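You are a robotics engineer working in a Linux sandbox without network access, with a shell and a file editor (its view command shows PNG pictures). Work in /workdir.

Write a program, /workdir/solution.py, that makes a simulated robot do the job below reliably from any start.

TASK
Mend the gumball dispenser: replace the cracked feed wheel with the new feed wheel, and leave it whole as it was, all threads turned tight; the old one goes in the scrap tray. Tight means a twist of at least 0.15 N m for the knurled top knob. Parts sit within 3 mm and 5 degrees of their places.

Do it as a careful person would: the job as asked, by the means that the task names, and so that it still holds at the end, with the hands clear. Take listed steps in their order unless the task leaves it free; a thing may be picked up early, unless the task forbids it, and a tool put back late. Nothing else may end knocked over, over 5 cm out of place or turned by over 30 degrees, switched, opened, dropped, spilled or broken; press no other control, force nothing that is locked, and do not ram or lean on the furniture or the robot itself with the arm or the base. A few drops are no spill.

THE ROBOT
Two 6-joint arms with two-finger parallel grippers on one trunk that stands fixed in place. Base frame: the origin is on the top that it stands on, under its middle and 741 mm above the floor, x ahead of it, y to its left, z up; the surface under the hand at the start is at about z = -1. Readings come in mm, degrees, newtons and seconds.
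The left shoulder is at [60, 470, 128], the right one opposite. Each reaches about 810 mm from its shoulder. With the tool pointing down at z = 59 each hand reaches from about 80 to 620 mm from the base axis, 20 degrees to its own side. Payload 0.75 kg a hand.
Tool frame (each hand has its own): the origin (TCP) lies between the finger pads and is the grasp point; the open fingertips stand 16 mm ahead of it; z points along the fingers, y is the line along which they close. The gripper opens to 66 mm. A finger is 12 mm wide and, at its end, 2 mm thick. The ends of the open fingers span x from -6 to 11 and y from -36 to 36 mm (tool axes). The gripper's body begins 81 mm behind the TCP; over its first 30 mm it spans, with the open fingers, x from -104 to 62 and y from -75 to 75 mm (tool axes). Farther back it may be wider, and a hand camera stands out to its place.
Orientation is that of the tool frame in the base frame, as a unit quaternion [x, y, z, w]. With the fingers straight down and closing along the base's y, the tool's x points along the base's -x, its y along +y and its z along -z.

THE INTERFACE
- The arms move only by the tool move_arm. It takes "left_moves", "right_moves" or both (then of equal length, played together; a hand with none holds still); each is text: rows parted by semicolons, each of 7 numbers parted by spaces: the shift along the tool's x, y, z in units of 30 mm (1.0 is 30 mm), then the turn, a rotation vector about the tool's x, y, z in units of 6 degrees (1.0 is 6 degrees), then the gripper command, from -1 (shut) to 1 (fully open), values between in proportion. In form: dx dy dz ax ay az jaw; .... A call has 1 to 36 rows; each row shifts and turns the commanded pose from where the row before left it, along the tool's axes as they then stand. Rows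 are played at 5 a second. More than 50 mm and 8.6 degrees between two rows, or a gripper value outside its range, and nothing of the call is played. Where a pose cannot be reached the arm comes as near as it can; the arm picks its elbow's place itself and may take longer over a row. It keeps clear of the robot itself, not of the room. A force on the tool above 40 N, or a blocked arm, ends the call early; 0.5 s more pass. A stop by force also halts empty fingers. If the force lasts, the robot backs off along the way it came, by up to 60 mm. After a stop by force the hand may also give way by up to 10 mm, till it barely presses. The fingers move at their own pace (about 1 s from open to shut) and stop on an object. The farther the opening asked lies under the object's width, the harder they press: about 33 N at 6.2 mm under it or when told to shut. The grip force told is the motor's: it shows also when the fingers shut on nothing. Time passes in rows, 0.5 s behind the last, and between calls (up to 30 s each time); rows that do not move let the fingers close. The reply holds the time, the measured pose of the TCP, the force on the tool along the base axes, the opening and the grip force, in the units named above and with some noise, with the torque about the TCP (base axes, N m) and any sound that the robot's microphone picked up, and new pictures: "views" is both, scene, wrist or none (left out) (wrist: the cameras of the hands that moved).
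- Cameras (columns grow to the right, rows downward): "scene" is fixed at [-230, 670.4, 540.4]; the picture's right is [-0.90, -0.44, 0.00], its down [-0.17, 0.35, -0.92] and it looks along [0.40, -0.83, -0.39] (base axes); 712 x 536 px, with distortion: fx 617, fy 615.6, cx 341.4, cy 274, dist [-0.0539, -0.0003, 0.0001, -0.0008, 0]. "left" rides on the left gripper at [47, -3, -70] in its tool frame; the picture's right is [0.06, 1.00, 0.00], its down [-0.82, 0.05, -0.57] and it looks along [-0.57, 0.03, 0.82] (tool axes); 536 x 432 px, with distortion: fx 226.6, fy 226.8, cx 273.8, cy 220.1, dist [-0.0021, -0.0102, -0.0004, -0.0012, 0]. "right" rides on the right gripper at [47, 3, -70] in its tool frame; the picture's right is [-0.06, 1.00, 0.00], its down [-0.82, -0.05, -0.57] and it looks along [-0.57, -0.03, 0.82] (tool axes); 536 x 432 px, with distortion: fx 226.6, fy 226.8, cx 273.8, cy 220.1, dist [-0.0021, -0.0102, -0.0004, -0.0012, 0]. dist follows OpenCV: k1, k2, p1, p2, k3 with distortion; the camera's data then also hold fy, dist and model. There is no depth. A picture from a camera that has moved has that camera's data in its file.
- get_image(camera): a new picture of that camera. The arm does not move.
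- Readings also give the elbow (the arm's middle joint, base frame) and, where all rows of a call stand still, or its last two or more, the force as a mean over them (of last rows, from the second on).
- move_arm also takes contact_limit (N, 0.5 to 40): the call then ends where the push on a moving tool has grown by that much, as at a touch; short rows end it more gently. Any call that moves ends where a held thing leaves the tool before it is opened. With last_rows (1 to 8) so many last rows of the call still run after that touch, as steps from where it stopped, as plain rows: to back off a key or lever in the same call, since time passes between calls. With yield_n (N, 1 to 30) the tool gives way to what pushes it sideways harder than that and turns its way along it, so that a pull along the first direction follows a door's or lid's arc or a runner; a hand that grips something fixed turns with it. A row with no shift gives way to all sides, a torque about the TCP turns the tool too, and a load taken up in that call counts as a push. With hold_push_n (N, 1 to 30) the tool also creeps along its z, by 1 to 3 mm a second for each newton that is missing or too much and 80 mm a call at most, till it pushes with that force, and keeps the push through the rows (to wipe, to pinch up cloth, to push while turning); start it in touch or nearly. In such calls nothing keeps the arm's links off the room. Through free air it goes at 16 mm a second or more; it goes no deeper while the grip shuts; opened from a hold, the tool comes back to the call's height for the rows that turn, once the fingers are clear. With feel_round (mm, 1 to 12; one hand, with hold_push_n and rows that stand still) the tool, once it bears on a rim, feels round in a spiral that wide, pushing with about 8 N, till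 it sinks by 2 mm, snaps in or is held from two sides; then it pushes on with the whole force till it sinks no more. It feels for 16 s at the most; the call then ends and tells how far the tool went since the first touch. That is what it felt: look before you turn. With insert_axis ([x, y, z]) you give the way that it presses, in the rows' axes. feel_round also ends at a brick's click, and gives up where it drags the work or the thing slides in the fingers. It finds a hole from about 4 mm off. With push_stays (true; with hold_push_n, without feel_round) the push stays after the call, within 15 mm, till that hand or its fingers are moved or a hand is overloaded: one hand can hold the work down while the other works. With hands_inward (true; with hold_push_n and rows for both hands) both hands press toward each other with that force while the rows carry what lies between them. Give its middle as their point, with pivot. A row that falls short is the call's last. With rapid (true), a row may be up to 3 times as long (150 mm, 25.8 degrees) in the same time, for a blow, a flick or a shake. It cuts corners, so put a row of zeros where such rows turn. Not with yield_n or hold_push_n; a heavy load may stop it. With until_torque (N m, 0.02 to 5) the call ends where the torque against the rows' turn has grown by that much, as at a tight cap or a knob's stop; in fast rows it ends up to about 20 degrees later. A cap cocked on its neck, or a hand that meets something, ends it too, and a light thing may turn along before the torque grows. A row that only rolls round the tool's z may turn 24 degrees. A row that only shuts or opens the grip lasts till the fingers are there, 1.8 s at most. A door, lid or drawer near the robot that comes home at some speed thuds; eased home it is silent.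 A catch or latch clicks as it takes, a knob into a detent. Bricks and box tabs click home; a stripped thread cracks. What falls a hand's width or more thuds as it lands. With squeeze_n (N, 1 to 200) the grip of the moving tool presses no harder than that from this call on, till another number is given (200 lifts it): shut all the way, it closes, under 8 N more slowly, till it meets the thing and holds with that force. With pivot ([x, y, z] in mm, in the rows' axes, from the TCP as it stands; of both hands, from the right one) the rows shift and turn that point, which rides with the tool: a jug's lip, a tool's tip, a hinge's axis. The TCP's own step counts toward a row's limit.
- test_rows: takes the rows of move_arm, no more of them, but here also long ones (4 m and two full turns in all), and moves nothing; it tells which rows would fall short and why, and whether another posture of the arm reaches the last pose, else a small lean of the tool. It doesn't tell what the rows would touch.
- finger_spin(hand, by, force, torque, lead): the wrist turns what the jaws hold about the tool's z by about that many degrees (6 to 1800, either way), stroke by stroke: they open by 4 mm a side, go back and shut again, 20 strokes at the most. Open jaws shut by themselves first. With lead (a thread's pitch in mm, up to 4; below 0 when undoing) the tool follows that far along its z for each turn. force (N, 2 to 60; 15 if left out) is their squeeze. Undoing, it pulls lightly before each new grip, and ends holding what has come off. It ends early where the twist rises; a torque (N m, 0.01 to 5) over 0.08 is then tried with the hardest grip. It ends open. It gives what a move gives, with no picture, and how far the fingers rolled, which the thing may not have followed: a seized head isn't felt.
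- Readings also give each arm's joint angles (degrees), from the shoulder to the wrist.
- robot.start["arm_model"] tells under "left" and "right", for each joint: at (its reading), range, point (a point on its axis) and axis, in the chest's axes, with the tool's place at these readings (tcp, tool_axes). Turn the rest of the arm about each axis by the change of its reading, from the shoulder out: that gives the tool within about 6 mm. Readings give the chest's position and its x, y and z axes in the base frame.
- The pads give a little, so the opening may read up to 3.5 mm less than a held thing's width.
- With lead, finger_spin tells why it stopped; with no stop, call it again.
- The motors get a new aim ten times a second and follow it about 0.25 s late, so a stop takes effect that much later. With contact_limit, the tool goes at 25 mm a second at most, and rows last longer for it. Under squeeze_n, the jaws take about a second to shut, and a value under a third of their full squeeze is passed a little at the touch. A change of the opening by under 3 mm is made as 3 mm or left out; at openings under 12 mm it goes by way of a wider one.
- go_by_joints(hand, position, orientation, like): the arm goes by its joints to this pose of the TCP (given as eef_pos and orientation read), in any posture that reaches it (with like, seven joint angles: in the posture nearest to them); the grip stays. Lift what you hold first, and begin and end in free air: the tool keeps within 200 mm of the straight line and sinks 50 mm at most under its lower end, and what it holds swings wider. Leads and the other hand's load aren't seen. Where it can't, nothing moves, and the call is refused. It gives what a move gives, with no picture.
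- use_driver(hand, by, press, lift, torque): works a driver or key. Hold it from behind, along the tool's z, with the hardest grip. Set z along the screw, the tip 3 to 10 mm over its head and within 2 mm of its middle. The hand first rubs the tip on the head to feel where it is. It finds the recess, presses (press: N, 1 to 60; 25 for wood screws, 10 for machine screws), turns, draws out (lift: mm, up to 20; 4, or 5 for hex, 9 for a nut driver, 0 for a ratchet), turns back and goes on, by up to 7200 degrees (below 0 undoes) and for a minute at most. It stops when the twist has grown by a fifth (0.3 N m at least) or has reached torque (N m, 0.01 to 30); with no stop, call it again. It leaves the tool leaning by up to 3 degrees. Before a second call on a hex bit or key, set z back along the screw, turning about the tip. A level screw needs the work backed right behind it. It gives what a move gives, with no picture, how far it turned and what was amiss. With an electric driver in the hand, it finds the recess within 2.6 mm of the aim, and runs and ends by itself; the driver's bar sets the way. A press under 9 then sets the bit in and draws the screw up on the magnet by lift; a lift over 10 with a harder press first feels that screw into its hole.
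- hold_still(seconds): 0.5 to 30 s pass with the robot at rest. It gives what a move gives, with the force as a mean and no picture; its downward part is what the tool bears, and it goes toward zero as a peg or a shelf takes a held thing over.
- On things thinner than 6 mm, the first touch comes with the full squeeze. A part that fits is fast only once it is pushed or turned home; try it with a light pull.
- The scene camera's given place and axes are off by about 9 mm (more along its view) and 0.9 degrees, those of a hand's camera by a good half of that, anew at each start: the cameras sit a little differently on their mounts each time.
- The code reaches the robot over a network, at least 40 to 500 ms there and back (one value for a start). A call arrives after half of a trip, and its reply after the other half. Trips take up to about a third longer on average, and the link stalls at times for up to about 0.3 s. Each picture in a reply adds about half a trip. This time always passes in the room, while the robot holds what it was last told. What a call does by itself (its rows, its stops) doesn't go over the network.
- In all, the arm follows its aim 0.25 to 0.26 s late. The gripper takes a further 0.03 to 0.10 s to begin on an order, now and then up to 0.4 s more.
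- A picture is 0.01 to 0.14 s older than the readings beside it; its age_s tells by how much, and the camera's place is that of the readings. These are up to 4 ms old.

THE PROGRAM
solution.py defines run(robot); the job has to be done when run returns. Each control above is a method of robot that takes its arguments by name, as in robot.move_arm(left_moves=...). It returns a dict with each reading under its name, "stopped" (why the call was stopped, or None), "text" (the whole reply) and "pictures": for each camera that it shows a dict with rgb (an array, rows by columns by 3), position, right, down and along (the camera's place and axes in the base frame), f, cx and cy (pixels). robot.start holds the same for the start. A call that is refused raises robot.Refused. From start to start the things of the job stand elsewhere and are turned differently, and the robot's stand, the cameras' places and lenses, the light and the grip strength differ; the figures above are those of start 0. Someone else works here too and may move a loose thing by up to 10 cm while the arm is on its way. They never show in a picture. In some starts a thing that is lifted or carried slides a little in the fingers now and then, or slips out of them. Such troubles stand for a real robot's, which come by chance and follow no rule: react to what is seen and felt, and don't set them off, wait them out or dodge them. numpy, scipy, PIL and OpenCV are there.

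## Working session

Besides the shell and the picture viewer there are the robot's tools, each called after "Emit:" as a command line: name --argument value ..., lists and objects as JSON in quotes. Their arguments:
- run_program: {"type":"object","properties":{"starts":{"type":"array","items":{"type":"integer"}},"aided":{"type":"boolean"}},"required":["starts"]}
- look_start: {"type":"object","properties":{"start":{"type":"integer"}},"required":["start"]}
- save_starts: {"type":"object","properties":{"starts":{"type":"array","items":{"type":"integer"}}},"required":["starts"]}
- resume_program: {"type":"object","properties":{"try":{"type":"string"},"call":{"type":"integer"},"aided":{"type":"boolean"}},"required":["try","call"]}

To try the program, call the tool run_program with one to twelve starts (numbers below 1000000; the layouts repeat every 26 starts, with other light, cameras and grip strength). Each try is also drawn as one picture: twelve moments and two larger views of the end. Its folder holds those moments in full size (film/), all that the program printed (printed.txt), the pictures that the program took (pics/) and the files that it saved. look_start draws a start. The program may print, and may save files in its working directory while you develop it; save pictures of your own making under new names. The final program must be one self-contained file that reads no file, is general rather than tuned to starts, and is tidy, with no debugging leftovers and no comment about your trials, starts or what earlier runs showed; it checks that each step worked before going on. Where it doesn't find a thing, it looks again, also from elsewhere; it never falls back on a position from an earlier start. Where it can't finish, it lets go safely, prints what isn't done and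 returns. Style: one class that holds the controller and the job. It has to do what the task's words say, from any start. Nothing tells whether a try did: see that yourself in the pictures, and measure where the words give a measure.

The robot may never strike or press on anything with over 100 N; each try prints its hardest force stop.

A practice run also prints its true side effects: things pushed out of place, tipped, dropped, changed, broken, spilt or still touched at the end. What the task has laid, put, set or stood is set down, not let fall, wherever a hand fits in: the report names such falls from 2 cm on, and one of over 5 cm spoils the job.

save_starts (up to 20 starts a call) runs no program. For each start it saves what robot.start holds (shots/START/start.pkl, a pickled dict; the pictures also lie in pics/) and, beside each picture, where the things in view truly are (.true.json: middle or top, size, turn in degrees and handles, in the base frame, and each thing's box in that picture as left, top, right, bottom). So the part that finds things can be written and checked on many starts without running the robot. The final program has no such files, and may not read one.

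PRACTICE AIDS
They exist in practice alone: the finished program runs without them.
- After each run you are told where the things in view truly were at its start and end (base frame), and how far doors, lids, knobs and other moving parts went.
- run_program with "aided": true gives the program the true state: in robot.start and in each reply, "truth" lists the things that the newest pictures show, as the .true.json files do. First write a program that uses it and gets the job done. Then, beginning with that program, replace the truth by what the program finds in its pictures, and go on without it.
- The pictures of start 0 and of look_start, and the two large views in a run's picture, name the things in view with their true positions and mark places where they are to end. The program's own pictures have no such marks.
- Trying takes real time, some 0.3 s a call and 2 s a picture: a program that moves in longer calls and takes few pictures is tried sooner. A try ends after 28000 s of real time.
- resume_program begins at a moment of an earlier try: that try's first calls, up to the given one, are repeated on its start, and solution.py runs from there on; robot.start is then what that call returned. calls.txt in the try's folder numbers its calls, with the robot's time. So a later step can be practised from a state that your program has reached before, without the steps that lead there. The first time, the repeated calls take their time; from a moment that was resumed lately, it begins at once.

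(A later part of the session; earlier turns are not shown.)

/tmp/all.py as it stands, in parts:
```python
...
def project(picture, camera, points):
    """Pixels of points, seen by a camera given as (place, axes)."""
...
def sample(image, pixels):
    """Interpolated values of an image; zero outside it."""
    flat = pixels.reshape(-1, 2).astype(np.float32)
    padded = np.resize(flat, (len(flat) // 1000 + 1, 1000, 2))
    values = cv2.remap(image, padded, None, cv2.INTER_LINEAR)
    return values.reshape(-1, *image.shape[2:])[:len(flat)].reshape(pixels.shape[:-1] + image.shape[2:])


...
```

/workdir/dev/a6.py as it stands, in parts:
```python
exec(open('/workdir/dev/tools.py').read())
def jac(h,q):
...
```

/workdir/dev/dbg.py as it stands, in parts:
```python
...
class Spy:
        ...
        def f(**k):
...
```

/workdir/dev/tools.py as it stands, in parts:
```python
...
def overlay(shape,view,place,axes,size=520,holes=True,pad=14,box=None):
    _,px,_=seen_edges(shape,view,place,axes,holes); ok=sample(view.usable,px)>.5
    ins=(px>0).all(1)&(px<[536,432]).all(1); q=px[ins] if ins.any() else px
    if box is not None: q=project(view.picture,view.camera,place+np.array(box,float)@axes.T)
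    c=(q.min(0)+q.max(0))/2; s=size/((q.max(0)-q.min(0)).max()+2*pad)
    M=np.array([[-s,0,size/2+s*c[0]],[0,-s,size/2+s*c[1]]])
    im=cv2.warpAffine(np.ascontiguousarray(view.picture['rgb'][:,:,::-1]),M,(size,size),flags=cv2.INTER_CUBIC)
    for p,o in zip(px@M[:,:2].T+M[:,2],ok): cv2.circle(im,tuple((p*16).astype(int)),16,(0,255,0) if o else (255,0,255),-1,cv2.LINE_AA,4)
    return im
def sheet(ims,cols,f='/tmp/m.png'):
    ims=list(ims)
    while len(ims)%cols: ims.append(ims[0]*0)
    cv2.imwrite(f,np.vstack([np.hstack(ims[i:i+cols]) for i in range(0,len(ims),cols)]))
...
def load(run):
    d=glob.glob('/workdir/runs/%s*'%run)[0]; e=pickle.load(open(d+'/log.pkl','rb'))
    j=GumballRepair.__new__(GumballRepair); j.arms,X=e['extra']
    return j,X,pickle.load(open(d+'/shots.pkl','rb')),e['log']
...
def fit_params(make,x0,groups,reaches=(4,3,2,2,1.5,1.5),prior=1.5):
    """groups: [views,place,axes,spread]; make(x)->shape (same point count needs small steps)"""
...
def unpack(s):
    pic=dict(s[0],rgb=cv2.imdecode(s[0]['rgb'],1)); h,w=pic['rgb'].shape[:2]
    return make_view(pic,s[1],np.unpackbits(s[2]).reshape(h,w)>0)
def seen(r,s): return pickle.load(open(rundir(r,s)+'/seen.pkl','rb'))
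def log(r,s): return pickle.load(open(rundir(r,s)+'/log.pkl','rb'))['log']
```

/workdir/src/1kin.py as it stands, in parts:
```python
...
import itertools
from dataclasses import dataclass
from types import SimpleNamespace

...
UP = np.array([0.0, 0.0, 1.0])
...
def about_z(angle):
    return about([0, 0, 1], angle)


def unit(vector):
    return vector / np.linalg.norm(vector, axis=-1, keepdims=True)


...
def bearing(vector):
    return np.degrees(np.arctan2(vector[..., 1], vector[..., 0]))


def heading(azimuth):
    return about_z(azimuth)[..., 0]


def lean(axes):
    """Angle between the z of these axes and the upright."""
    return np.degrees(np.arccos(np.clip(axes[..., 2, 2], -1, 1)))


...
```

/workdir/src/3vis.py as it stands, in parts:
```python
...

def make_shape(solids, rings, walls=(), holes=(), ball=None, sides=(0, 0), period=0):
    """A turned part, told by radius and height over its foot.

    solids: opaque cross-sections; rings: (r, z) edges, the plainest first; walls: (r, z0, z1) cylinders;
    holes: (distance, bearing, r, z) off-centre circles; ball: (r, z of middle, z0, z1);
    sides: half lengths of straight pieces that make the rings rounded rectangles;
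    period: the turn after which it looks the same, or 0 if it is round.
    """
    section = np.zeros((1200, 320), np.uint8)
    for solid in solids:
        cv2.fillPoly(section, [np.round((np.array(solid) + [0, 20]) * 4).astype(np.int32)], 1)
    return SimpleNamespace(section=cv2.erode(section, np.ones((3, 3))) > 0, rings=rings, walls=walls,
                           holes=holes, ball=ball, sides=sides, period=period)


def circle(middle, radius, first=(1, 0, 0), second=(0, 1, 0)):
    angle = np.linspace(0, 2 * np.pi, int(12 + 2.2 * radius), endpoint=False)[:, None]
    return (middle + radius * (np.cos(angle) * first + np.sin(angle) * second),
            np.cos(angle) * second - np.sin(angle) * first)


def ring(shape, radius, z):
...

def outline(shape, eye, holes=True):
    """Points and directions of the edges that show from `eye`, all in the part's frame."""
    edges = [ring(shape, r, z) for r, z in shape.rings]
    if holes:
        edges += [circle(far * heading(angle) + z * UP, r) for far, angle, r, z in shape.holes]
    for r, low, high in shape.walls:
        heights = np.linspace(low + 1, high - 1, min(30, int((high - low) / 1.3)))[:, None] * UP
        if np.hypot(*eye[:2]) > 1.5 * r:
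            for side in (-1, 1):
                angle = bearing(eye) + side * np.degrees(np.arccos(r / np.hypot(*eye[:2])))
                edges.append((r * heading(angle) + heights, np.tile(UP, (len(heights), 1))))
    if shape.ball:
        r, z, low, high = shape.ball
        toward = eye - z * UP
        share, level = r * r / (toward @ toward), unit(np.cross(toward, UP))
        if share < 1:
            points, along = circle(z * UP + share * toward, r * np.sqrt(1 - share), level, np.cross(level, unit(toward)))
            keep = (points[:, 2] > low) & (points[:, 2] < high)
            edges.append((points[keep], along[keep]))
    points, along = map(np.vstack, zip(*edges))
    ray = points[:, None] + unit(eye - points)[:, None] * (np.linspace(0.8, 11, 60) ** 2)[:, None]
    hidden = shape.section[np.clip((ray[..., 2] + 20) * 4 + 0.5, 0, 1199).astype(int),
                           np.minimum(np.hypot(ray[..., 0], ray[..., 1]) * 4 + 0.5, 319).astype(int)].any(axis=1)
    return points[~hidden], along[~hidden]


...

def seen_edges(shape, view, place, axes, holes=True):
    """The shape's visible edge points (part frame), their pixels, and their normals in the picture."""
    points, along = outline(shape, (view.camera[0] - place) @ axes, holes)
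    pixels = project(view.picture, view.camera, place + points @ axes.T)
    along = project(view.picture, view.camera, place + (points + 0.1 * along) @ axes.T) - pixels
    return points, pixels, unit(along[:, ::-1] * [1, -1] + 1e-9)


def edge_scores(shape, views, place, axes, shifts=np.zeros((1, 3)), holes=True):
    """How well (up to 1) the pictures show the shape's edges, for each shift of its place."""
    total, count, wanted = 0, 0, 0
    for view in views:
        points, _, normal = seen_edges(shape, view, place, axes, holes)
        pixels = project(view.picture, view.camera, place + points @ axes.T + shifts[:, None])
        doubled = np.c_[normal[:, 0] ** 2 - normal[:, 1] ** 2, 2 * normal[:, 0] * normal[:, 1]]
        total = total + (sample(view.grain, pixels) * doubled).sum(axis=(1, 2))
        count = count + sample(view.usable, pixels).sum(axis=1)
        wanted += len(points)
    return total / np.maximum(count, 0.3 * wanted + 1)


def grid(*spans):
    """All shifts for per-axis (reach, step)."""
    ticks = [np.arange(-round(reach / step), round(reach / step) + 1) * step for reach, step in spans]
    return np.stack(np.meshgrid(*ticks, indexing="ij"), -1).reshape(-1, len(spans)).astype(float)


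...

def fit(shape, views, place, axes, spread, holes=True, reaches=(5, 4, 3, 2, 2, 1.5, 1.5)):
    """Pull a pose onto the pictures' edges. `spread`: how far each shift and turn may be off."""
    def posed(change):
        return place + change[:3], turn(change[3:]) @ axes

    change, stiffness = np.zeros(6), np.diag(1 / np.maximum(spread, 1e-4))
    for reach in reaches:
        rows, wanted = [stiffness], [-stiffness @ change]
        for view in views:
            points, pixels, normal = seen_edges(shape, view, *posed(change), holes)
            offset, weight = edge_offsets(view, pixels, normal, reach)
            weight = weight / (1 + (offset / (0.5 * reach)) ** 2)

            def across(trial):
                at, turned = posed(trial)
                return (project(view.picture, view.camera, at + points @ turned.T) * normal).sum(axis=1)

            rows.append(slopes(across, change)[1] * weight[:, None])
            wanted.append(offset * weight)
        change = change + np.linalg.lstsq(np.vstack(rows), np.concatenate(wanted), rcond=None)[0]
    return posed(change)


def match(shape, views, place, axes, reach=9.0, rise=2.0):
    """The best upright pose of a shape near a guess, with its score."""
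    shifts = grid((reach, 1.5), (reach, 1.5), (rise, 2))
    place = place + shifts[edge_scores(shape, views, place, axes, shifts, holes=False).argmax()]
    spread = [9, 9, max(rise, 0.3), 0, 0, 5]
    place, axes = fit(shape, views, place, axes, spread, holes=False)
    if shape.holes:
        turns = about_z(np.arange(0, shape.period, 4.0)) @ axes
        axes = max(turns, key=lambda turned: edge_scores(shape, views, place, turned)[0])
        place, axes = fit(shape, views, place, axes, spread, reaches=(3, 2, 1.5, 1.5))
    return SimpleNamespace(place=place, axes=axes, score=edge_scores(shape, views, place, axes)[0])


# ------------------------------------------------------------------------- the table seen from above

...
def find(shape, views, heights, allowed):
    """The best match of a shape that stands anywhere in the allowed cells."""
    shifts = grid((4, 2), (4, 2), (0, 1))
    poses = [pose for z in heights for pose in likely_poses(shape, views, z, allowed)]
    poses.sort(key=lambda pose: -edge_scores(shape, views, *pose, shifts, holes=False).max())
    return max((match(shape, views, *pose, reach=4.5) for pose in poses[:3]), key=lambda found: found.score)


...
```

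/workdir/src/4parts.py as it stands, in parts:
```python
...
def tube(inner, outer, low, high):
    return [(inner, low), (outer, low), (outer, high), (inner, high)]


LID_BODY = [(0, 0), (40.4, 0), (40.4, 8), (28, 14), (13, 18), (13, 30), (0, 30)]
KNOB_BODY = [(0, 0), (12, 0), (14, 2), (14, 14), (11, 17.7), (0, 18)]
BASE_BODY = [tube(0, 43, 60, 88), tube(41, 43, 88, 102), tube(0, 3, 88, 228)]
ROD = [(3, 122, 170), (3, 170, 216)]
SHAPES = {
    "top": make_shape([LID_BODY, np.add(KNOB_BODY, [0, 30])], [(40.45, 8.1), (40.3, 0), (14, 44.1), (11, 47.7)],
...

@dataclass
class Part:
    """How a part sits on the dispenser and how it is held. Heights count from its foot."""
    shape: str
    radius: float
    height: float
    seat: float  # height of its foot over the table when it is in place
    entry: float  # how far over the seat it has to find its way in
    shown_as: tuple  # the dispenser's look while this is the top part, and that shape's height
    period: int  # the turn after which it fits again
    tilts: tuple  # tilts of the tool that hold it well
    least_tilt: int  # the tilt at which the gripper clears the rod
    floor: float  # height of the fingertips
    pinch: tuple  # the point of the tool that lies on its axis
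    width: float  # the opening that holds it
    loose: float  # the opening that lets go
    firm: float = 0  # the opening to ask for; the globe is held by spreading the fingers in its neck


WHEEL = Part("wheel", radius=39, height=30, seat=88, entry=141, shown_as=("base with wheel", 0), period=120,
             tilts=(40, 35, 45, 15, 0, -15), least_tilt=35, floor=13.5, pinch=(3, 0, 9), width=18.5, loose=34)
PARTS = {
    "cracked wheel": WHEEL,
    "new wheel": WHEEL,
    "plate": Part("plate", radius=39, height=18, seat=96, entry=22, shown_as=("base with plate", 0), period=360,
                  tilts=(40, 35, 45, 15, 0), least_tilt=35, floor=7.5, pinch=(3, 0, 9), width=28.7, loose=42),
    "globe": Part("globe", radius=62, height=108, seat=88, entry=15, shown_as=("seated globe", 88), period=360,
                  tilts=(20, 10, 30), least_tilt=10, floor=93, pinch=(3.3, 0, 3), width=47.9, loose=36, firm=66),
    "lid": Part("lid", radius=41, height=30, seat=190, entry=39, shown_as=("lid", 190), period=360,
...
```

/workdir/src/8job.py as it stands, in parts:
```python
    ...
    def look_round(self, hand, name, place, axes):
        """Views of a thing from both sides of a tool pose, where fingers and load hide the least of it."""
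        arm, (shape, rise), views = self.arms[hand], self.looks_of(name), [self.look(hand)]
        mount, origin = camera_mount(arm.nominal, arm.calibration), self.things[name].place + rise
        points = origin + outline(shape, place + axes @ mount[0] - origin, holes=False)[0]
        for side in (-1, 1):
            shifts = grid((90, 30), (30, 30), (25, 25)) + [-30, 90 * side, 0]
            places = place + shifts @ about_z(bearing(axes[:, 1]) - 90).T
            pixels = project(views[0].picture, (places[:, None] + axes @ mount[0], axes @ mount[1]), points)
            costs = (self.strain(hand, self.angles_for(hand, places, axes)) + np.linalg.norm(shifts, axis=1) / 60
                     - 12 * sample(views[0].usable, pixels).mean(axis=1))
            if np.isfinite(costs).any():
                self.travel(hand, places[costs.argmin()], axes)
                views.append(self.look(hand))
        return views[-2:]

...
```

View /tmp/m.png

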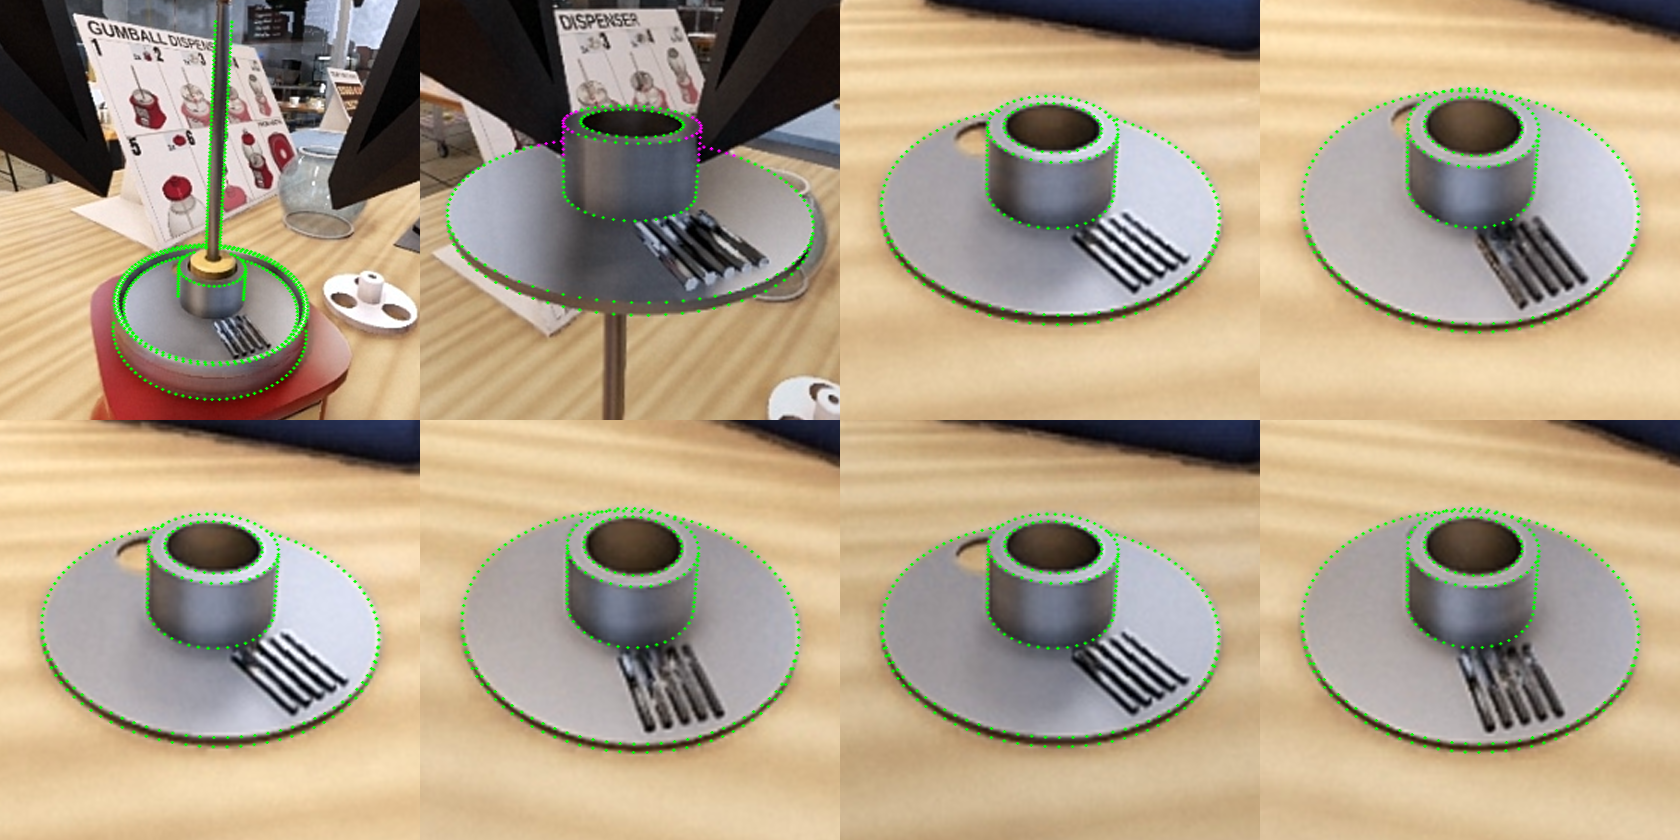

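```bash
cd /workdir && cp -r src src_014 && python3 - <<'E'
import re
p='src/3vis.py'; t=open(p).read()
a=t.index('def make_shape'); b=t.index('def circle')
t=t[:a]+'''@dataclass
class Shape:
    """A turned part, told by radius and height over its foot."""
    section: np.ndarray  # its opaque cross-section
    rings: list  # (r, z) edges, the plainest first
    walls: list = ()  # (r, z0, z1) upright cylinders
    holes: list = ()  # (distance, bearing, r, z) off-centre circles
    bars: list = ()  # (r, x0, x1, y, z) level cylinders
    ball: tuple = ()  # (r, z of its middle, z0, z1)
    sides: tuple = (0, 0)  # half lengths of straight pieces that make the rings rounded rectangles
    period: int = 0  # the turn after which it looks the same, or 0 if it is round

    def body(self):
        return replace(self, holes=(), bars=())

    def marks(self):
        return replace(self, rings=(), walls=(), ball=())


def solid(*outlines):
    """A cross-section at four cells to the mm, from polygons of (r, z)."""
    section = np.zeros((1200, 320), np.uint8)
    for polygon in outlines:
        cv2.fillPoly(section, [np.round((np.array(polygon) + [0, 20]) * 4).astype(np.int32)], 1)
    return cv2.erode(section, np.ones((3, 3))) > 0


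'''+t[b:]
a=t.index('def outline'); b=t.index('    if shape.ball:')
t=t[:a]+'''def flanks(start, end, radius, eye):
    """The two edges that a cylinder shows."""
    length, along = np.linalg.norm(end - start), unit(end - start)
    toward = eye - start - along * (along @ (eye - start))
    share = min(radius / np.linalg.norm(toward), 1)
    line = start + np.linspace(1, length - 1, min(30, int(length / 1.3)))[:, None] * along
    sideways = np.sqrt(1 - share ** 2) * np.cross(along, unit(toward))
    return [(line + radius * (share * unit(toward) + side * sideways), np.tile(along, (len(line), 1)))
            for side in (-1, 1)]


def outline(shape, eye):
    """Points and directions of the edges that show from `eye`, all in the part's frame."""
    edges = [ring(shape, r, z) for r, z in shape.rings]
    edges += [circle(far * heading(angle) + z * UP, r) for far, angle, r, z in shape.holes]
    for r, low, high in shape.walls:
        edges += flanks(low * UP, high * UP, r, eye)
    for r, near, far, y, z in shape.bars:
        edges += flanks(np.array([near, y, z]), np.array([far, y, z]), r, eye)
'''+t[b:]
t=t.replace('def seen_edges(shape, view, place, axes, holes=True):','def seen_edges(shape, view, place, axes):').replace('(view.camera[0] - place) @ axes, holes)','(view.camera[0] - place) @ axes)')
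t=t.replace('shifts=np.zeros((1, 3)), holes=True):','shifts=np.zeros((1, 3)), least_points=1):').replace('seen_edges(shape, view, place, axes, holes)','seen_edges(shape, view, place, axes)').replace('0.3 * wanted + 1)','0.3 * wanted + least_points)')
t=t.replace('spread, holes=True, reaches','spread, reaches').replace('*posed(change), holes)','*posed(change))')
a=t.index('def match('); b=t.index('# ---',a)
t=t[:a]+'''def match(shape, views, place, axes, reach=9.0, rise=2.0):
    """The best upright pose of a shape near a guess, with its score."""
    shifts = grid((reach, 1.5), (reach, 1.5), (rise, 2))
    place = place + shifts[edge_scores(shape.body(), views, place, axes, shifts).argmax()]
    spread = [9, 9, max(rise, 0.3), 0, 0, 5]
    place, axes = fit(shape.body(), views, place, axes, spread)
    if shape.holes:
        turns = about_z(np.arange(0, shape.period, 2.0)) @ axes
        axes = max(turns, key=lambda turned: edge_scores(shape.marks(), views, place, turned, least_points=1e4)[0])
        place, axes = fit(shape, views, place, axes, spread, reaches=(2, 2, 1.5, 1.5))
    return SimpleNamespace(place=place, axes=axes, score=edge_scores(shape, views, place, axes)[0])


'''+t[b:]
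t=t.replace('edge_scores(shape, views, *pose, shifts, holes=False)','edge_scores(shape.body(), views, *pose, shifts)')
open(p,'w').write(t)
p='src/1kin.py'; t=open(p).read(); t=t.replace('import dataclass\n','import dataclass, replace\n'); open(p,'w').write(t)
p='src/4parts.py'; t=open(p).read()
a=t.index('SHAPES = {'); b=t.index('@dataclass')
t=t[:a]+'''POCKETS, BRISTLES = (0, 120, 240), np.arange(-2, 3) * 3.8
SHAPES = {
    "top": Shape(solid(LID_BODY, np.add(KNOB_BODY, [0, 30])), [(40.45, 8.1), (40.3, 0), (14, 44.1), (11, 47.7)],
                 [(13, 18, 30)]),
    "capped lid": Shape(solid(LID_BODY, tube(0, 15, 30, 54)), [(40.45, 8.1), (40.3, 0), (13, 18.2)], [(13, 18, 30)]),
    "lid": Shape(solid(LID_BODY), [(40.45, 8.1), (40.3, 0), (13, 18.2), (13, 30)], [(13, 18, 30)]),
    "knob": Shape(solid(KNOB_BODY), [(13.95, 13.9), (11.05, 17.6), (13.95, 2)], [(13.95, 2, 14)]),
    "globe": Shape(solid(), [(36.3, 108), (32.8, 108), (44.8, 0), (48.7, 0)], ball=(60.9, 52.2, 22, 88)),
    "seated globe": Shape(solid(tube(0, 43, 0, 8), tube(41, 43, 0, 14), tube(0, 15, 0, 30), tube(0, 3, 0, 140)),
                          [(36.3, 108), (32.8, 108), (41, 14)], [(3, 34, 82), (3, 82, 128)], ball=(60.9, 52.2, 30, 88)),
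    "plate": Shape(solid(tube(0, 38.7, 0, 2), tube(0, 14.9, 0, 18)),
                   [(38.72, 2.1), (38.72, 0), (14.9, 2.1), (14.9, 18), (11.17, 18)], [(14.9, 2, 18)],
                   [(26.4, 180, 9.47, 2.1)], [(1.1, 17.5, 35.5, y, 3.2) for y in BRISTLES], period=360),
    "wheel": Shape(solid(tube(0, 38.66, 1, 8), tube(0, 9.9, 0, 30)),
                   [(38.66, 8), (38.66, 1), (9.9, 8), (9.9, 29.9), (3.8, 29.9)], [(9.9, 8, 30)],
                   [(24.4, angle, 11.44, 8) for angle in POCKETS], period=120),
    "base": Shape(solid(*BASE_BODY), [(42.5, 102.5), (41, 102), (41, 88), (43.4, 88.8)], ROD,
                  [(25, 0, 11.68, 88.2)], period=360),
    "base with wheel": Shape(solid(*BASE_BODY, tube(0, 38.66, 88, 96), tube(0, 9.9, 88, 118)),
                             [(42.5, 102.5), (41, 102), (38.66, 96), (9.9, 117.9), (43.4, 88.8)],
                             ROD + [(9.9, 96, 118)], [(24.4, angle, 11.44, 96) for angle in POCKETS], period=120),
    "base with plate": Shape(solid(*BASE_BODY, tube(0, 38.7, 88, 98), tube(0, 14.9, 88, 114), tube(0, 9.9, 88, 118)),
                             [(42.5, 102.5), (41, 102), (38.72, 98.1), (14.9, 114), (43.4, 88.8)],
                             ROD + [(14.9, 98, 114)], [(26.4, 180, 9.47, 98.1)],
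                             [(1.1, 17.5, 35.5, y, 99.2) for y in BRISTLES], period=360),
    "tray": Shape(solid(), [(14.7, 28)], sides=(60, 45), period=180),
}


'''+t[b:]
open(p,'w').write(t)
p='src/8job.py'; t=open(p).read(); t=t.replace('outline(shape, place + axes @ mount[0] - origin, holes=False)','outline(shape.body(), place + axes @ mount[0] - origin)'); open(p,'w').write(t)
p='dev/tools.py'; t=open(p).read(); t=t.replace('seen_edges(shape,view,place,axes,holes)','seen_edges(shape,view,place,axes)'); open(p,'w').write(t)
E
grep -n "holes" src/*.py | head -20
cat > dev/t16.py <<'E'
exec(open('/workdir/dev/tools.py').read())
groups=[]; ims=[]
for s in (0,31,37):
    S=seen(14,s)
    for i,(nm,V,p,R) in enumerate(S):
        if not SHAPES[nm].holes: continue
        V=[unpack(v) for v in V]; t0=time.time()
        R0=R if lean(R)>.01 else about_z(77.)
        r=match(SHAPES[nm],V,p,R0)
        sc=np.array([edge_scores(SHAPES[nm].marks(),V,r.place,about_z(float(a))@r.axes,least_points=1e4)[0]*1e4 for a in range(0,SHAPES[nm].period,2)])
        print(s,i,nm,len(V),'yaw %.1f'%bearing(r.axes[:,0]),'s %.2f'%r.score,'marks %.2f'%edge_scores(SHAPES[nm].marks(),V,r.place,r.axes)[0],'sum %.0f next %.0f'%(sc[0],sc[3:-2].max()),'%.1fs'%(time.time()-t0))
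        if nm=='plate': groups.append([V,r.place,r.axes,[2,2,2,.5,.5,3]])
def make(x): return replace(SHAPES['plate'],bars=[(x[0],17.5,35.5,k*x[1]+x[3],x[2]) for k in range(-2,3)])
x=fit_params(make,[1.1,3.8,3.2,0],groups,reaches=(2,2,1.5,1.5,1.5)); print(x)
sheet([overlay(make(x),g[0][0],g[1],g[2],420) for g in groups[::2]][:8],4)
E
python3 dev/t16.py
```

```text
src/2cal.py:79:    return ndimage.binary_dilation(ndimage.binary_fill_holes(mask), iterations=4), np.array(corners)
src/3vis.py:11:    holes: list = ()  # (distance, bearing, r, z) off-centre circles
src/3vis.py:18:        return replace(self, holes=(), bars=())
src/3vis.py:62:    edges += [circle(far * heading(angle) + z * UP, r) for far, angle, r, z in shape.holes]
src/3vis.py:179:    if shape.holes:
0 14 base with plate 1 yaw 158.6 s 0.72 marks 0.60 sum 85 next 71 0.4s
0 15 base with plate 1 yaw 158.6 s 0.72 marks 0.58 sum 82 next 69 0.4s
0 16 base with plate 2 yaw 158.4 s 0.71 marks 0.57 sum 159 next 136 0.7s
0 17 plate 1 yaw 158.1 s 0.67 marks 0.50 sum 66 next 64 0.4s
0 18 plate 1 yaw -147.9 s 0.69 marks 0.41 sum 53 next 47 0.4s
0 19 base with wheel 1 yaw 158.0 s 0.74 marks 0.91 sum 87 next 43 0.1s
0 20 base with wheel 1 yaw 157.9 s 0.76 marks 0.91 sum 88 next 45 0.1s
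0 21 base with wheel 2 yaw 158.0 s 0.77 marks 0.91 sum 172 next 83 0.3s
0 22 wheel 1 yaw 153.2 s 0.76 marks 0.76 sum 73 next 34 0.1s
0 23 wheel 1 yaw 128.1 s 0.73 marks 0.78 sum 75 next 36 0.1s
0 24 wheel 1 yaw 172.9 s 0.87 marks 0.98 sum 97 next 52 0.1s
0 25 wheel 2 yaw 172.9 s 0.88 marks 0.97 sum 193 next 99 0.2s
0 26 wheel 1 yaw 52.6 s 0.80 marks 0.87 sum 71 next 27 0.1s
0 27 base 2 yaw 155.6 s 0.82 marks 0.98 sum 62 next 47 0.3s
0 28 wheel 1 yaw 150.3 s 0.78 marks 0.85 sum 71 next 34 0.1s
0 29 plate 1 yaw -151.2 s 0.80 marks 0.71 sum 102 next 97 0.4s
0 30 plate 1 yaw -150.8 s 0.75 marks 0.61 sum 87 next 73 0.4s
0 31 plate 2 yaw -149.1 s 0.75 marks 0.59 sum 168 next 158 0.7s
0 32 plate 1 yaw -149.2 s 0.80 marks 0.72 sum 104 next 94 0.4s
0 33 plate 1 yaw -150.8 s 0.71 marks 0.55 sum 76 next 68 0.4s
0 34 plate 1 yaw -148.9 s 0.79 marks 0.71 sum 104 next 100 0.4s
0 35 plate 2 yaw -149.7 s 0.81 marks 0.73 sum 211 next 199 0.7s
0 36 plate 1 yaw -150.7 s 0.71 marks 0.56 sum 76 next 68 0.4s
31 14 base with plate 1 yaw -101.1 s 0.76 marks 0.79 sum 128 next 106 0.4s
31 15 base with plate 1 yaw -101.0 s 0.76 marks 0.79 sum 128 next 116 0.4s
31 16 base with plate 2 yaw -101.1 s 0.76 marks 0.76 sum 243 next 207 0.8s
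31 17 plate 1 yaw -98.7 s 0.76 marks 0.66 sum 107 next 88 0.3s
31 18 plate 1 yaw -152.2 s 0.77 marks 0.63 sum 101 next 82 0.4s
31 19 base with wheel 1 yaw 140.9 s 0.82 marks 0.91 sum 88 next 45 0.1s
31 20 base with wheel 2 yaw 140.9 s 0.82 marks 0.92 sum 177 next 85 0.2s
31 21 wheel 1 yaw -98.6 s 0.77 marks 0.84 sum 73 next 12 0.1s
31 22 wheel 1 yaw 81.3 s 0.77 marks 0.85 sum 73 next 17 0.1s
31 23 wheel 1 yaw 139.5 s 0.90 marks 0.98 sum 95 next 46 0.1s
31 24 wheel 2 yaw 139.5 s 0.45 marks 0.48 sum 93 next 46 0.2s
37 14 base with plate 1 yaw 171.0 s 0.77 marks 0.59 sum 76 next 57 0.4s
37 15 base with plate 1 yaw 171.2 s 0.77 marks 0.60 sum 78 next 54 0.4s
37 16 base with plate 2 yaw 171.1 s 0.76 marks 0.60 sum 156 next 109 0.8s
37 17 plate 1 yaw 169.8 s 0.73 marks 0.61 sum 78 next 64 0.4s
37 18 plate 1 yaw -99.7 s 0.76 marks 0.66 sum 85 next 79 0.4s
37 19 base with wheel 1 yaw 170.8 s 0.83 marks 0.92 sum 93 next 44 0.1s
37 20 base with wheel 1 yaw 171.0 s 0.78 marks 0.87 sum 75 next 31 0.1s
37 21 base with wheel 2 yaw 171.0 s 0.78 marks 0.89 sum 151 next 52 0.3s
37 22 wheel 1 yaw 165.8 s 0.76 marks 0.79 sum 62 next 11 0.1s
37 23 wheel 1 yaw 160.7 s 0.84 marks 0.93 sum 72 next 20 0.1s
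37 24 wheel 1 yaw 137.7 s 0.87 marks 0.96 sum 92 next 46 0.1s
37 25 wheel 2 yaw 137.8 s 0.87 marks 0.97 sum 185 next 84 0.2s
37 26 wheel 1 yaw 17.6 s 0.85 marks 0.84 sum 74 next 32 0.1s
37 27 base 2 yaw 170.1 s 0.80 marks 0.92 sum 58 next 41 0.3s
37 28 wheel 1 yaw 170.3 s 0.76 marks 0.86 sum 76 next 28 0.1s
37 29 wheel 1 yaw 170.1 s 0.78 marks 0.86 sum 76 next 24 0.1s
37 30 wheel 1 yaw 170.2 s 0.77 marks 0.86 sum 76 next 26 0.1s
37 31 wheel 1 yaw 175.2 s 0.77 marks 0.82 sum 76 next 37 0.1s
37 32 wheel 1 yaw 172.1 s 0.71 marks 0.81 sum 75 next 34 0.1s
37 33 wheel 1 yaw 172.6 s 0.74 marks 0.83 sum 78 next 37 0.1s
37 34 wheel 1 yaw 170.5 s 0.74 marks 0.85 sum 80 next 36 0.1s
37 35 wheel 1 yaw 170.5 s 0.75 marks 0.83 sum 78 next 35 0.1s
37 36 wheel 1 yaw 170.4 s 0.75 marks 0.85 sum 81 next 35 0.1s
37 37 wheel 1 yaw 170.2 s 0.75 marks 0.85 sum 80 next 34 0.1s
37 38 wheel 1 yaw 170.3 s 0.75 marks 0.83 sum 79 next 35 0.1s
[ 1.05  3.75  3.32 -0.05]
```

View /tmp/m.png

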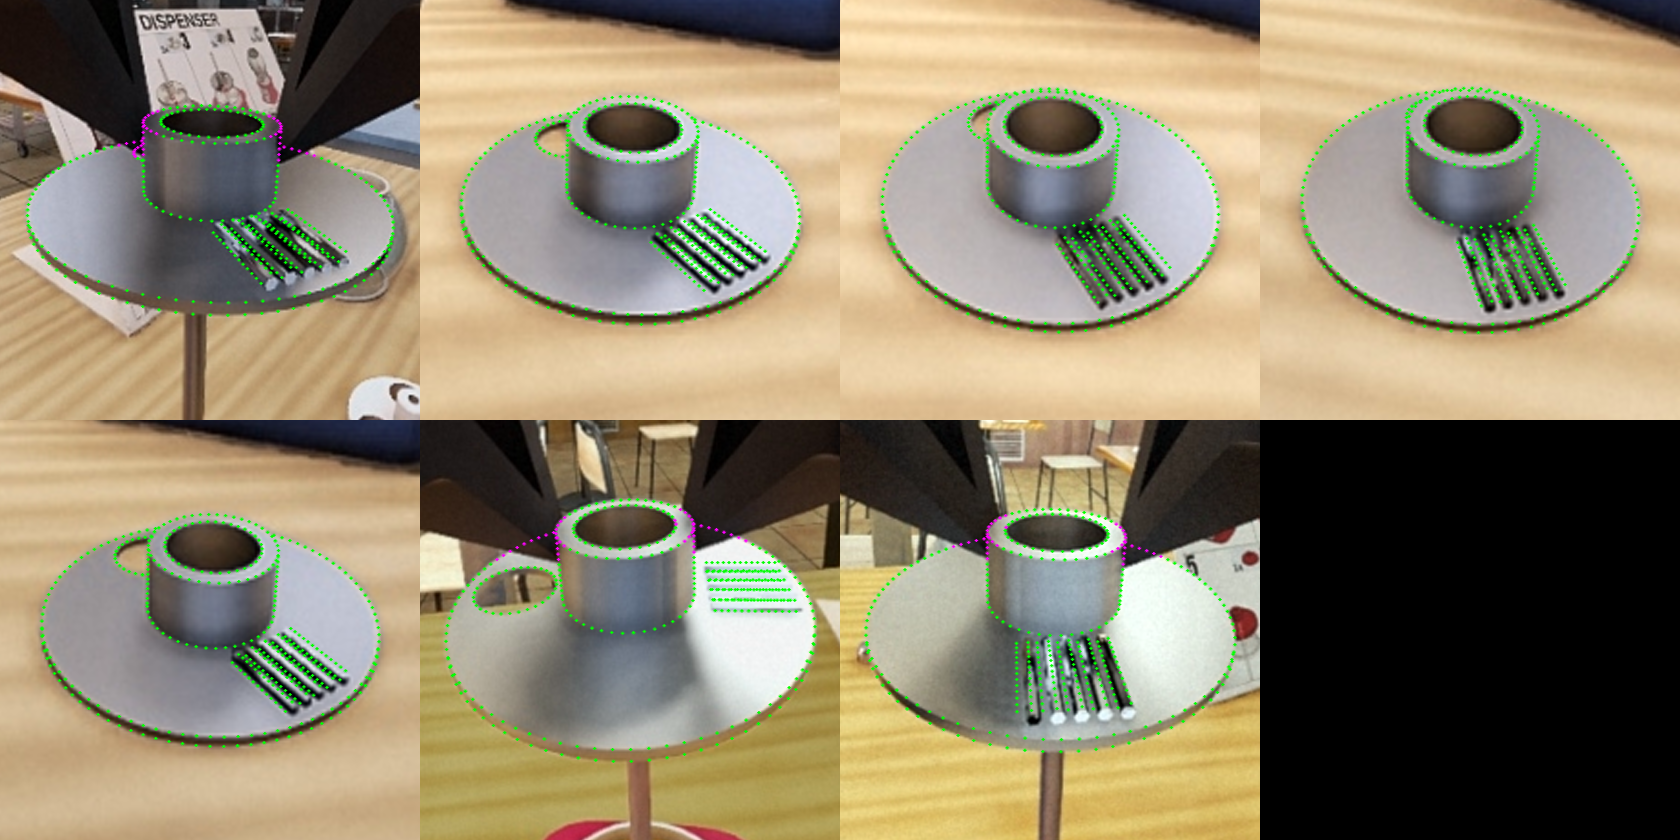

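```bash
cd /workdir && cat > dev/t17.py <<'E'
exec(open('/workdir/dev/tools.py').read())
def stripes(views,place,axes,z,power):
    patch=(grid((7,1),(10,0.25),(0,1))+[26.5,0,z]).reshape(15,81,3); t=0
    for v in views:
        prof=sample(v.image,project(v.picture,v.camera,place+patch@axes.T)).mean(0)
        t+=(np.abs(np.diff(prof,axis=0))**power).sum()
    return t
def cross(sh,views,place,axes):
    t=0
    for v in views:
        _,px,n=seen_edges(replace(sh.marks(),holes=()),v,place,axes); g=sample(v.grain,px)@[1,1j]
        t+=(g*np.conj((n@[1,1j])**2)).sum()
    return np.degrees(np.angle(t))/2
for s in (0,31,37):
    S=seen(14,s)
    for i,(nm,V,p,R) in enumerate(S):
        if 'plate' not in nm: continue
        V=[unpack(v) for v in V]; sh=SHAPES[nm]
        r=match(sh,V,p,R); y=bearing(r.axes[:,0]); A=np.arange(-10,10.1,.25); z=sh.bars[0][4]
        o=[y+A[np.argmax([stripes(V,r.place,r.axes@about_z(a),z,pw) for a in A])] for pw in (1,2)]
        c=y+A[np.argmin([abs(cross(sh,V,r.place,r.axes@about_z(a))) for a in A])]
        w=replace(sh,bars=()); f=fit(w,V,r.place,r.axes,[2,2,2,0,0,8],(3,2,2,1.5,1.5)); nv=len(seen_edges(w.marks(),V[0],*f)[0])
        print(s,i,nm[:5],len(V),'yaw %.1f radon %.1f %.1f cross %.1f window %.1f n %d'%(y,*o,c,bearing(f[1][:,0]),nv),'view from %.0f'%bearing((V[0].camera[0]-p)@r.axes))
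E
python3 dev/t17.py
```

```text
0 14 base  1 yaw 155.6 radon 157.6 157.8 cross 155.3 window 157.8 n 11 view from -24
0 15 base  1 yaw 160.4 radon 157.7 157.9 cross 157.2 window 157.4 n 10 view from -30
0 16 base  2 yaw 157.9 radon 157.2 156.9 cross 157.7 window 157.2 n 10 view from -27
0 17 plate 1 yaw 158.1 radon 154.8 155.1 cross 152.8 window 151.1 n 0 view from -27
0 18 plate 1 yaw -147.9 radon -150.7 -149.9 cross -151.2 window -148.4 n 3 view from -23
0 29 plate 1 yaw -151.7 radon -151.2 -151.2 cross -148.7 window -151.3 n 15 view from -38
0 30 plate 1 yaw -150.0 radon -151.5 -151.3 cross -150.8 window -150.9 n 14 view from -29
0 31 plate 2 yaw -149.9 radon -151.4 -151.4 cross -150.4 window -151.2 n 13 view from -30
0 32 plate 1 yaw -147.2 radon -151.2 -151.0 cross -150.5 window -151.4 n 16 view from -42
0 33 plate 1 yaw -150.0 radon -152.3 -151.3 cross -151.3 window -149.5 n 8 view from -19
0 34 plate 1 yaw -150.5 radon -152.0 -151.3 cross -147.8 window -151.5 n 16 view from -39
0 35 plate 2 yaw -150.6 radon -151.4 -151.1 cross -148.4 window -151.2 n 16 view from -39
0 36 plate 1 yaw -150.1 radon -152.4 -151.4 cross -151.4 window -149.6 n 8 view from -19
31 14 base  1 yaw -101.1 radon -100.4 -99.4 cross -97.6 window -99.3 n 32 view from -80
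31 15 base  1 yaw -101.0 radon -99.8 -97.8 cross -99.5 window -99.3 n 32 view from -81
31 16 base  2 yaw -101.2 radon -99.7 -97.9 cross -101.4 window -99.2 n 32 view from -80
31 17 plate 1 yaw -98.7 radon -99.7 -98.7 cross -101.9 window -99.0 n 32 view from -84
31 18 plate 1 yaw -152.2 radon -149.2 -148.9 cross -158.7 window -149.7 n 32 view from -81
37 14 base  1 yaw 171.5 radon 168.5 170.0 cross 168.0 window 171.5 n 0 view from -8
37 15 base  1 yaw 171.5 radon 168.5 162.5 cross 172.5 window 171.5 n 0 view from -9
37 16 base  2 yaw 171.6 radon 171.8 171.3 cross 173.8 window 171.6 n 0 view from -9
37 17 plate 1 yaw 169.8 radon 174.3 172.3 cross 171.1 window 168.4 n 0 view from -6
37 18 plate 1 yaw -99.7 radon -101.0 -100.7 cross -100.7 window -100.0 n 0 view from -9
```

```bash
cd /workdir && cat > dev/t18.py <<'E'
exec(open('/workdir/dev/tools.py').read())
ims=[]
for s in (0,37):
    nm,V,p,R=seen(14,s)[27]; V=[unpack(v) for v in V]
    for v in V:
        r=match(SHAPES[nm],[v],p,R); print(s,r.place-p,bearing(r.axes[:,0]),r.score,(v.camera[0]-p)@R)
        ims.append(overlay(SHAPES[nm],v,p,R,560,box=[(45*a,45*b,95) for a in(-1,1) for b in (-1,1)],pad=0))
sheet(ims,2)
E
python3 dev/t18.py
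```

```text
0 [-1.5   1.46 -1.89] 155.72892836289313 0.8115903058175346 [-186.87   84.05  272.87]
0 [0.05 0.08 0.12] 155.7511228243748 0.8301264735869692 [ 37.12 179.79 272.32]
37 [ 1.53 -0.85  1.27] 169.691881636312 0.8083773736157761 [-187.84   58.38  322.2 ]
37 [-0.2   0.62 -0.62] 170.10340298991483 0.7874993303182638 [-112.7   158.35  319.21]
```

View /tmp/m.png

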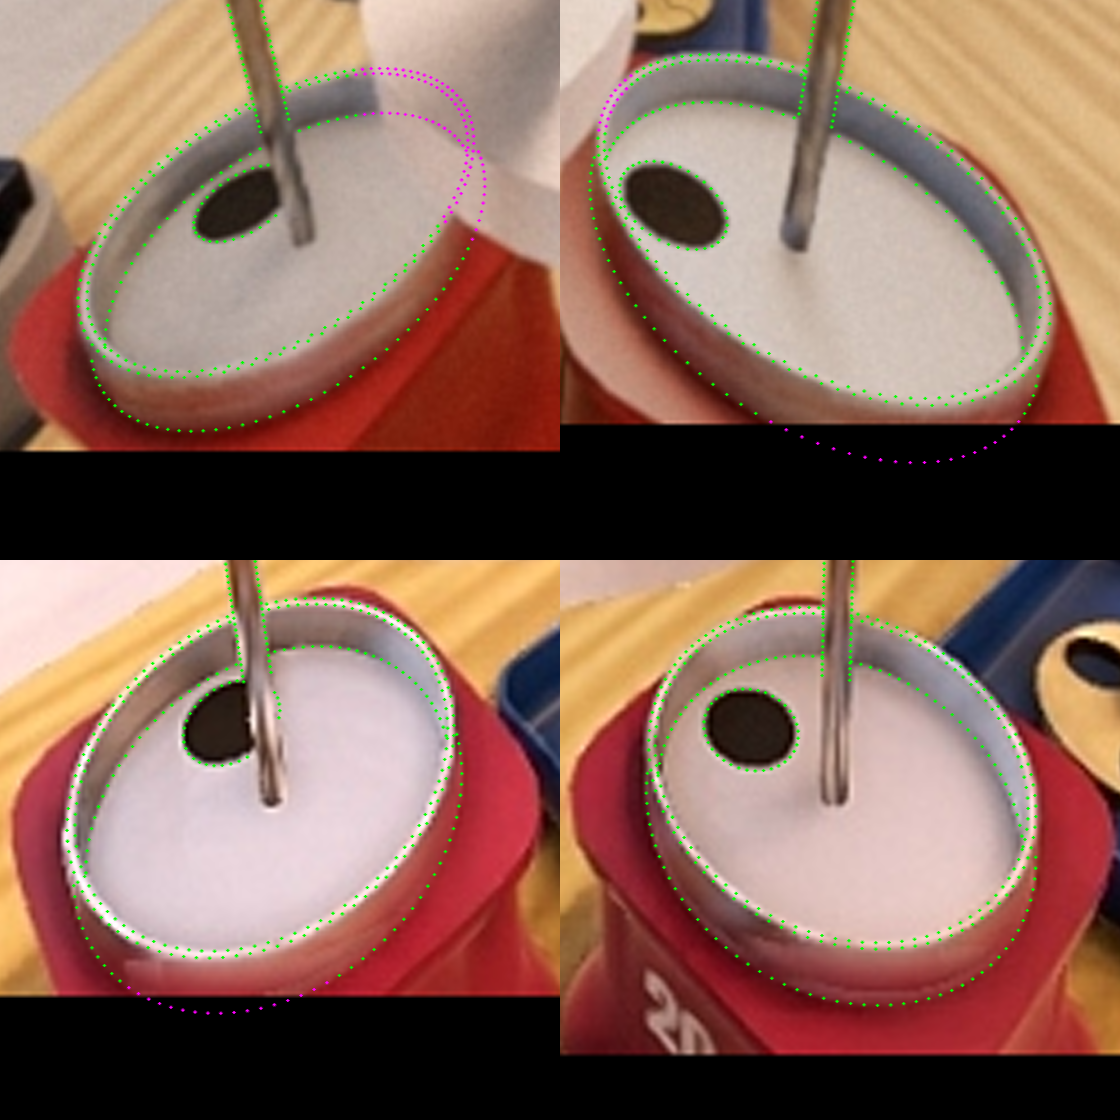

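```bash
cd /workdir && cat > dev/t19.py <<'E'
exec(open('/workdir/dev/tools.py').read())
for s in (0,31,37):
    last={}
    for i,(n,k,d) in enumerate(log(14,s)):
        for t in d.get('truth') or []:
            if 'centre' in t and any(w in t['name'] for w in ('base','wheel','plate')):
                v=(round(t['yaw']),t['tilt'])
                if last.get(t['name'])!=v: print(s,i,t['name'].split()[0],t['yaw'],t['tilt'],end=' | ')
                last[t['name']]=v
    print()
print([t for t in d['truth'] if 'base' in t['name']] if d.get('truth') else '')
E
python3 dev/t19.py; python3 -c "
import json;print(json.load(open('/workdir/shots/0/pics/000_scene.true.json')))" | head -c 2500; ls shots/0/pics
```

```text
0 0 red -114.0 0 | 0 0 new 23.0 0 | 0 0 brush -114.0 0 | 0 0 cracked -114.0 0 | 0 57 red -112.0 0 | 0 57 brush -112.0 0 | 0 57 cracked -112.0 0 | 0 234 brush -112.0 1 | 0 237 brush -60.0 1 | 0 238 brush -60.0 0 | 0 239 brush -60.0 1 | 0 241 brush -60.0 0 | 0 242 brush -60.0 1 | 0 247 brush -61.0 0 | 0 278 cracked -117.0 0 | 0 282 cracked -142.0 1 | 0 284 cracked -142.0 0 | 0 312 new 100.0 26 | 0 313 new 129.0 1 | 0 314 new 128.0 1 | 0 315 new 124.0 1 | 0 316 new 123.0 0 | 0 317 new 120.0 0 | 0 319 new 125.0 0 | 0 320 new 125.0 1 | 0 322 new 125.0 0 | 0 326 new 125.0 1 | 0 328 new 125.0 0 | 0 329 new 125.0 1 | 0 331 new 124.0 2 | 0 332 new 122.0 3 | 0 333 new 122.0 5 | 0 339 new 122.0 4 | 0 342 new 122.0 3 | 0 368 new 123.0 3 | 0 370 new 122.0 3 | 0 373 new 122.0 2 | 0 375 new 122.0 0 | 
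31 0 red -24.0 0 | 31 0 new -130.0 0 | 31 0 brush -24.0 0 | 31 0 cracked -24.0 0 | 31 56 red -22.0 0 | 31 56 brush -22.0 0 | 31 56 cracked -22.0 0 | 31 64 red -21.0 0 | 31 64 brush -21.0 0 | 31 64 cracked -21.0 0 | 31 75 red -9.0 0 | 31 75 brush -9.0 0 | 31 75 cracked -9.0 0 | 31 127 red -8.0 0 | 31 127 brush -8.0 0 | 31 127 cracked -8.0 0 | 31 247 brush -8.0 1 | 31 248 brush -9.0 1 | 31 250 brush -59.0 1 | 31 260 brush -59.0 0 | 31 281 cracked -109.0 37 | 31 282 cracked 172.0 1 | 31 283 cracked 171.0 1 | 31 284 cracked 172.0 1 | 31 286 cracked 171.0 1 | 31 290 cracked 172.0 1 | 31 291 cracked 172.0 0 | 31 304 new -133.0 0 | 
37 0 red -98.0 0 | 37 0 new -12.0 0 | 37 0 brush -98.0 0 | 37 3 cracked -98.0 0 | 37 203 brush -10.0 1 | 37 205 brush -10.0 0 | 37 206 brush -10.0 1 | 37 208 brush -10.0 0 | 37 212 brush -9.0 0 | 37 236 cracked -103.0 0 | 37 239 cracked -108.0 1 | 37 240 cracked -109.0 1 | 37 242 cracked -108.0 1 | 37 243 cracked -109.0 1 | 37 244 cracked -109.0 0 | 37 250 cracked -110.0 0 | 37 251 cracked -111.0 0 | 37 277 new 74.0 30 | 37 278 new 142.0 0 | 37 279 new 142.0 1 | 37 280 new 142.0 0 | 37 282 new 141.0 1 | 37 283 new 141.0 0 | 37 286 new 140.0 1 | 37 287 new 141.0 0 | 37 288 new 141.0 1 | 37 289 new 140.0 0 | 37 291 new 141.0 1 | 37 296 new 140.0 0 | 37 299 new 140.0 1 | 37 310 new 141.0 1 | 37 315 new 140.0 0 | 37 316 new 141.0 0 | 37 320 new 141.0 1 | 37 321 new 141.0 0 | 37 330 new 141.0 1 | 37 331 new 140.0 1 | 37 332 new 141.0 1 | 37 336 new 145.0 1 | 37 340 new 146.0 1 | 37 342 new 146.0 0 | 37 344 new 142.0 1 | 37 345 new 141.0 2 | 37 346 new 142.0 1 | 37 348 new 141.0 1 | 37 355 new 142.0 2 | 37 362 new 143.0 2 | 37 369 new 143.0 1 | 37 370 new 143.0 2 | 37 373 new 141.0 0 | 37 374 new 141.0 1 | 37 378 new 143.0 1 | 37 395 new 141.0 1 | 37 396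 new 140.0 1 | 37 397 new 141.0 1 | 37 398 new 141.0 0 | 37 403 new 141.0 1 | 37 408 new 141.0 0 | 37 409 new 141.0 1 | 37 410 new 141.0 0 | 37 413 new 141.0 1 | 37 414 new 141.0 0 | 37 416 new 141.0 1 | 37 421 new 141.0 0 | 37 425 new 141.0 1 | 37 426 new 141.0 0 | 37 430 new 141.0 1 | 37 431 new 141.0 0 | 37 436 new 141.0 1 | 37 442 new 141.0 0 | 37 443 new 141.0 1 | 37 445 new 141.0 0 | 37 447 new 141.0 1 | 37 449 new 141.0 0 | 37 452 new 141.0 1 | 37 457 new 141.0 0 | 37 460 new 141.0 1 | 37 461 new 141.0 0 | 37 463 new 141.0 1 | 37 469 new 140.0 1 | 37 470 new 141.0 0 | 37 473 new 141.0 1 | 37 474 new 141.0 0 | 37 476 new 141.0 1 | 37 477 new 141.0 0 | 37 479 new 141.0 1 | 37 480 new 141.0 0 | 37 483 new 141.0 1 | 37 486 new 141.0 0 | 
[{'name': 'red machine base', 'centre': [5.0, 134.0, 109.0], 'size': [112.0, 117.0, 228.0], 'yaw': -98.0, 'tilt': 0, 'foot_top_z': [-5.0, 223.0]}]
{'time_s': 0.0, 'things': [{'name': 'red machine base', 'centre': [160.0, -12.0, 113.0], 'size': [112.0, 117.0, 228.0], 'yaw': -114.0, 'tilt': 0, 'foot_top_z': [-1.0, 227.0], 'box': [253, 284, 342, 413]}, {'name': 'new feed wheel', 'centre': [148.0, -211.0, 14.0], 'size': [78.0, 78.0, 30.0], 'yaw': 23.0, 'tilt': 0, 'foot_top_z': [-1.0, 29.0], 'box': [336, 315, 381, 343]}, {'name': 'brush plate', 'centre': [162.0, -13.0, 104.0], 'size': [78.0, 78.0, 18.0], 'yaw': -114.0, 'tilt': 0, 'foot_top_z': [95.0, 113.0], 'box': [268, 316, 322, 343]}, {'name': 'gumball globe', 'centre': [162.0, -13.0, 141.0], 'size': [123.0, 123.0, 108.0], 'yaw': -114.0, 'tilt': 0, 'foot_top_z': [87.0, 195.0], 'box': [252, 273, 338, 354]}, {'name': 'globe lid', 'centre': [162.0, -13.0, 204.0], 'size': [82.0, 82.0, 30.0], 'yaw': -114.0, 'tilt': 0, 'foot_top_z': [189.0, 219.0], 'box': [264, 252, 323, 284]}, {'name': 'knurled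 top knob', 'centre': [162.0, -13.0, 227.0], 'size': [29.0, 29.0, 18.0], 'yaw': -114.0, 'tilt': 0, 'foot_top_z': [218.0, 236.0], 'box': [282, 238, 304, 256]}, {'name': 'cracked feed wheel', 'centre': [162.0, -13.0, 102.0], 'size': [78.0, 78.0, 30.0], 'yaw': -114.0, 'tilt': 0, 'foot_top_z': [87.0, 117.0], 'box': [279, 316, 302, 327]}, {'name': 'scrap tray', 'top': [202.0, 183.0, 3.0], 'size': [104.0, 134.0], 'yaw': -27.0}, {'name': 'scrap tray', 'centre': [202.0, 183.0, 13.0], 'size': [150.0, 120.0, 28.0], 'yaw': -117.0, 'tilt': 0, 'foot_top_z': [-1.0, 27.0], 'box': [122, 400, 266, 506]}, {'name': 'gumball refill jar', 'centre': [481.0, 355.0, 64.0], 'size': [96.0, 96.0, 130.0], 'yaw': -85.0, 'tilt': 0, 'foot_top_z': [-1.0, 129.0], 'box': [-36, 427, -25, 474]}, {'name': 'leaflet', 'centre': [464.0, -333.0, 131.0], 'size': [420.0, 193.0, 265.0], 'yaw': -85.0, 'tilt': 0, 'foot_top_z': [-1.0, 264.0], 'box': [148, 132, 323, 327]}]}
000_left.json
000_left.png
000_left.true.json
000_right.json
000_right.png
000_right.true.json
000_scene.json
000_scene.png
000_scene.true.json
```

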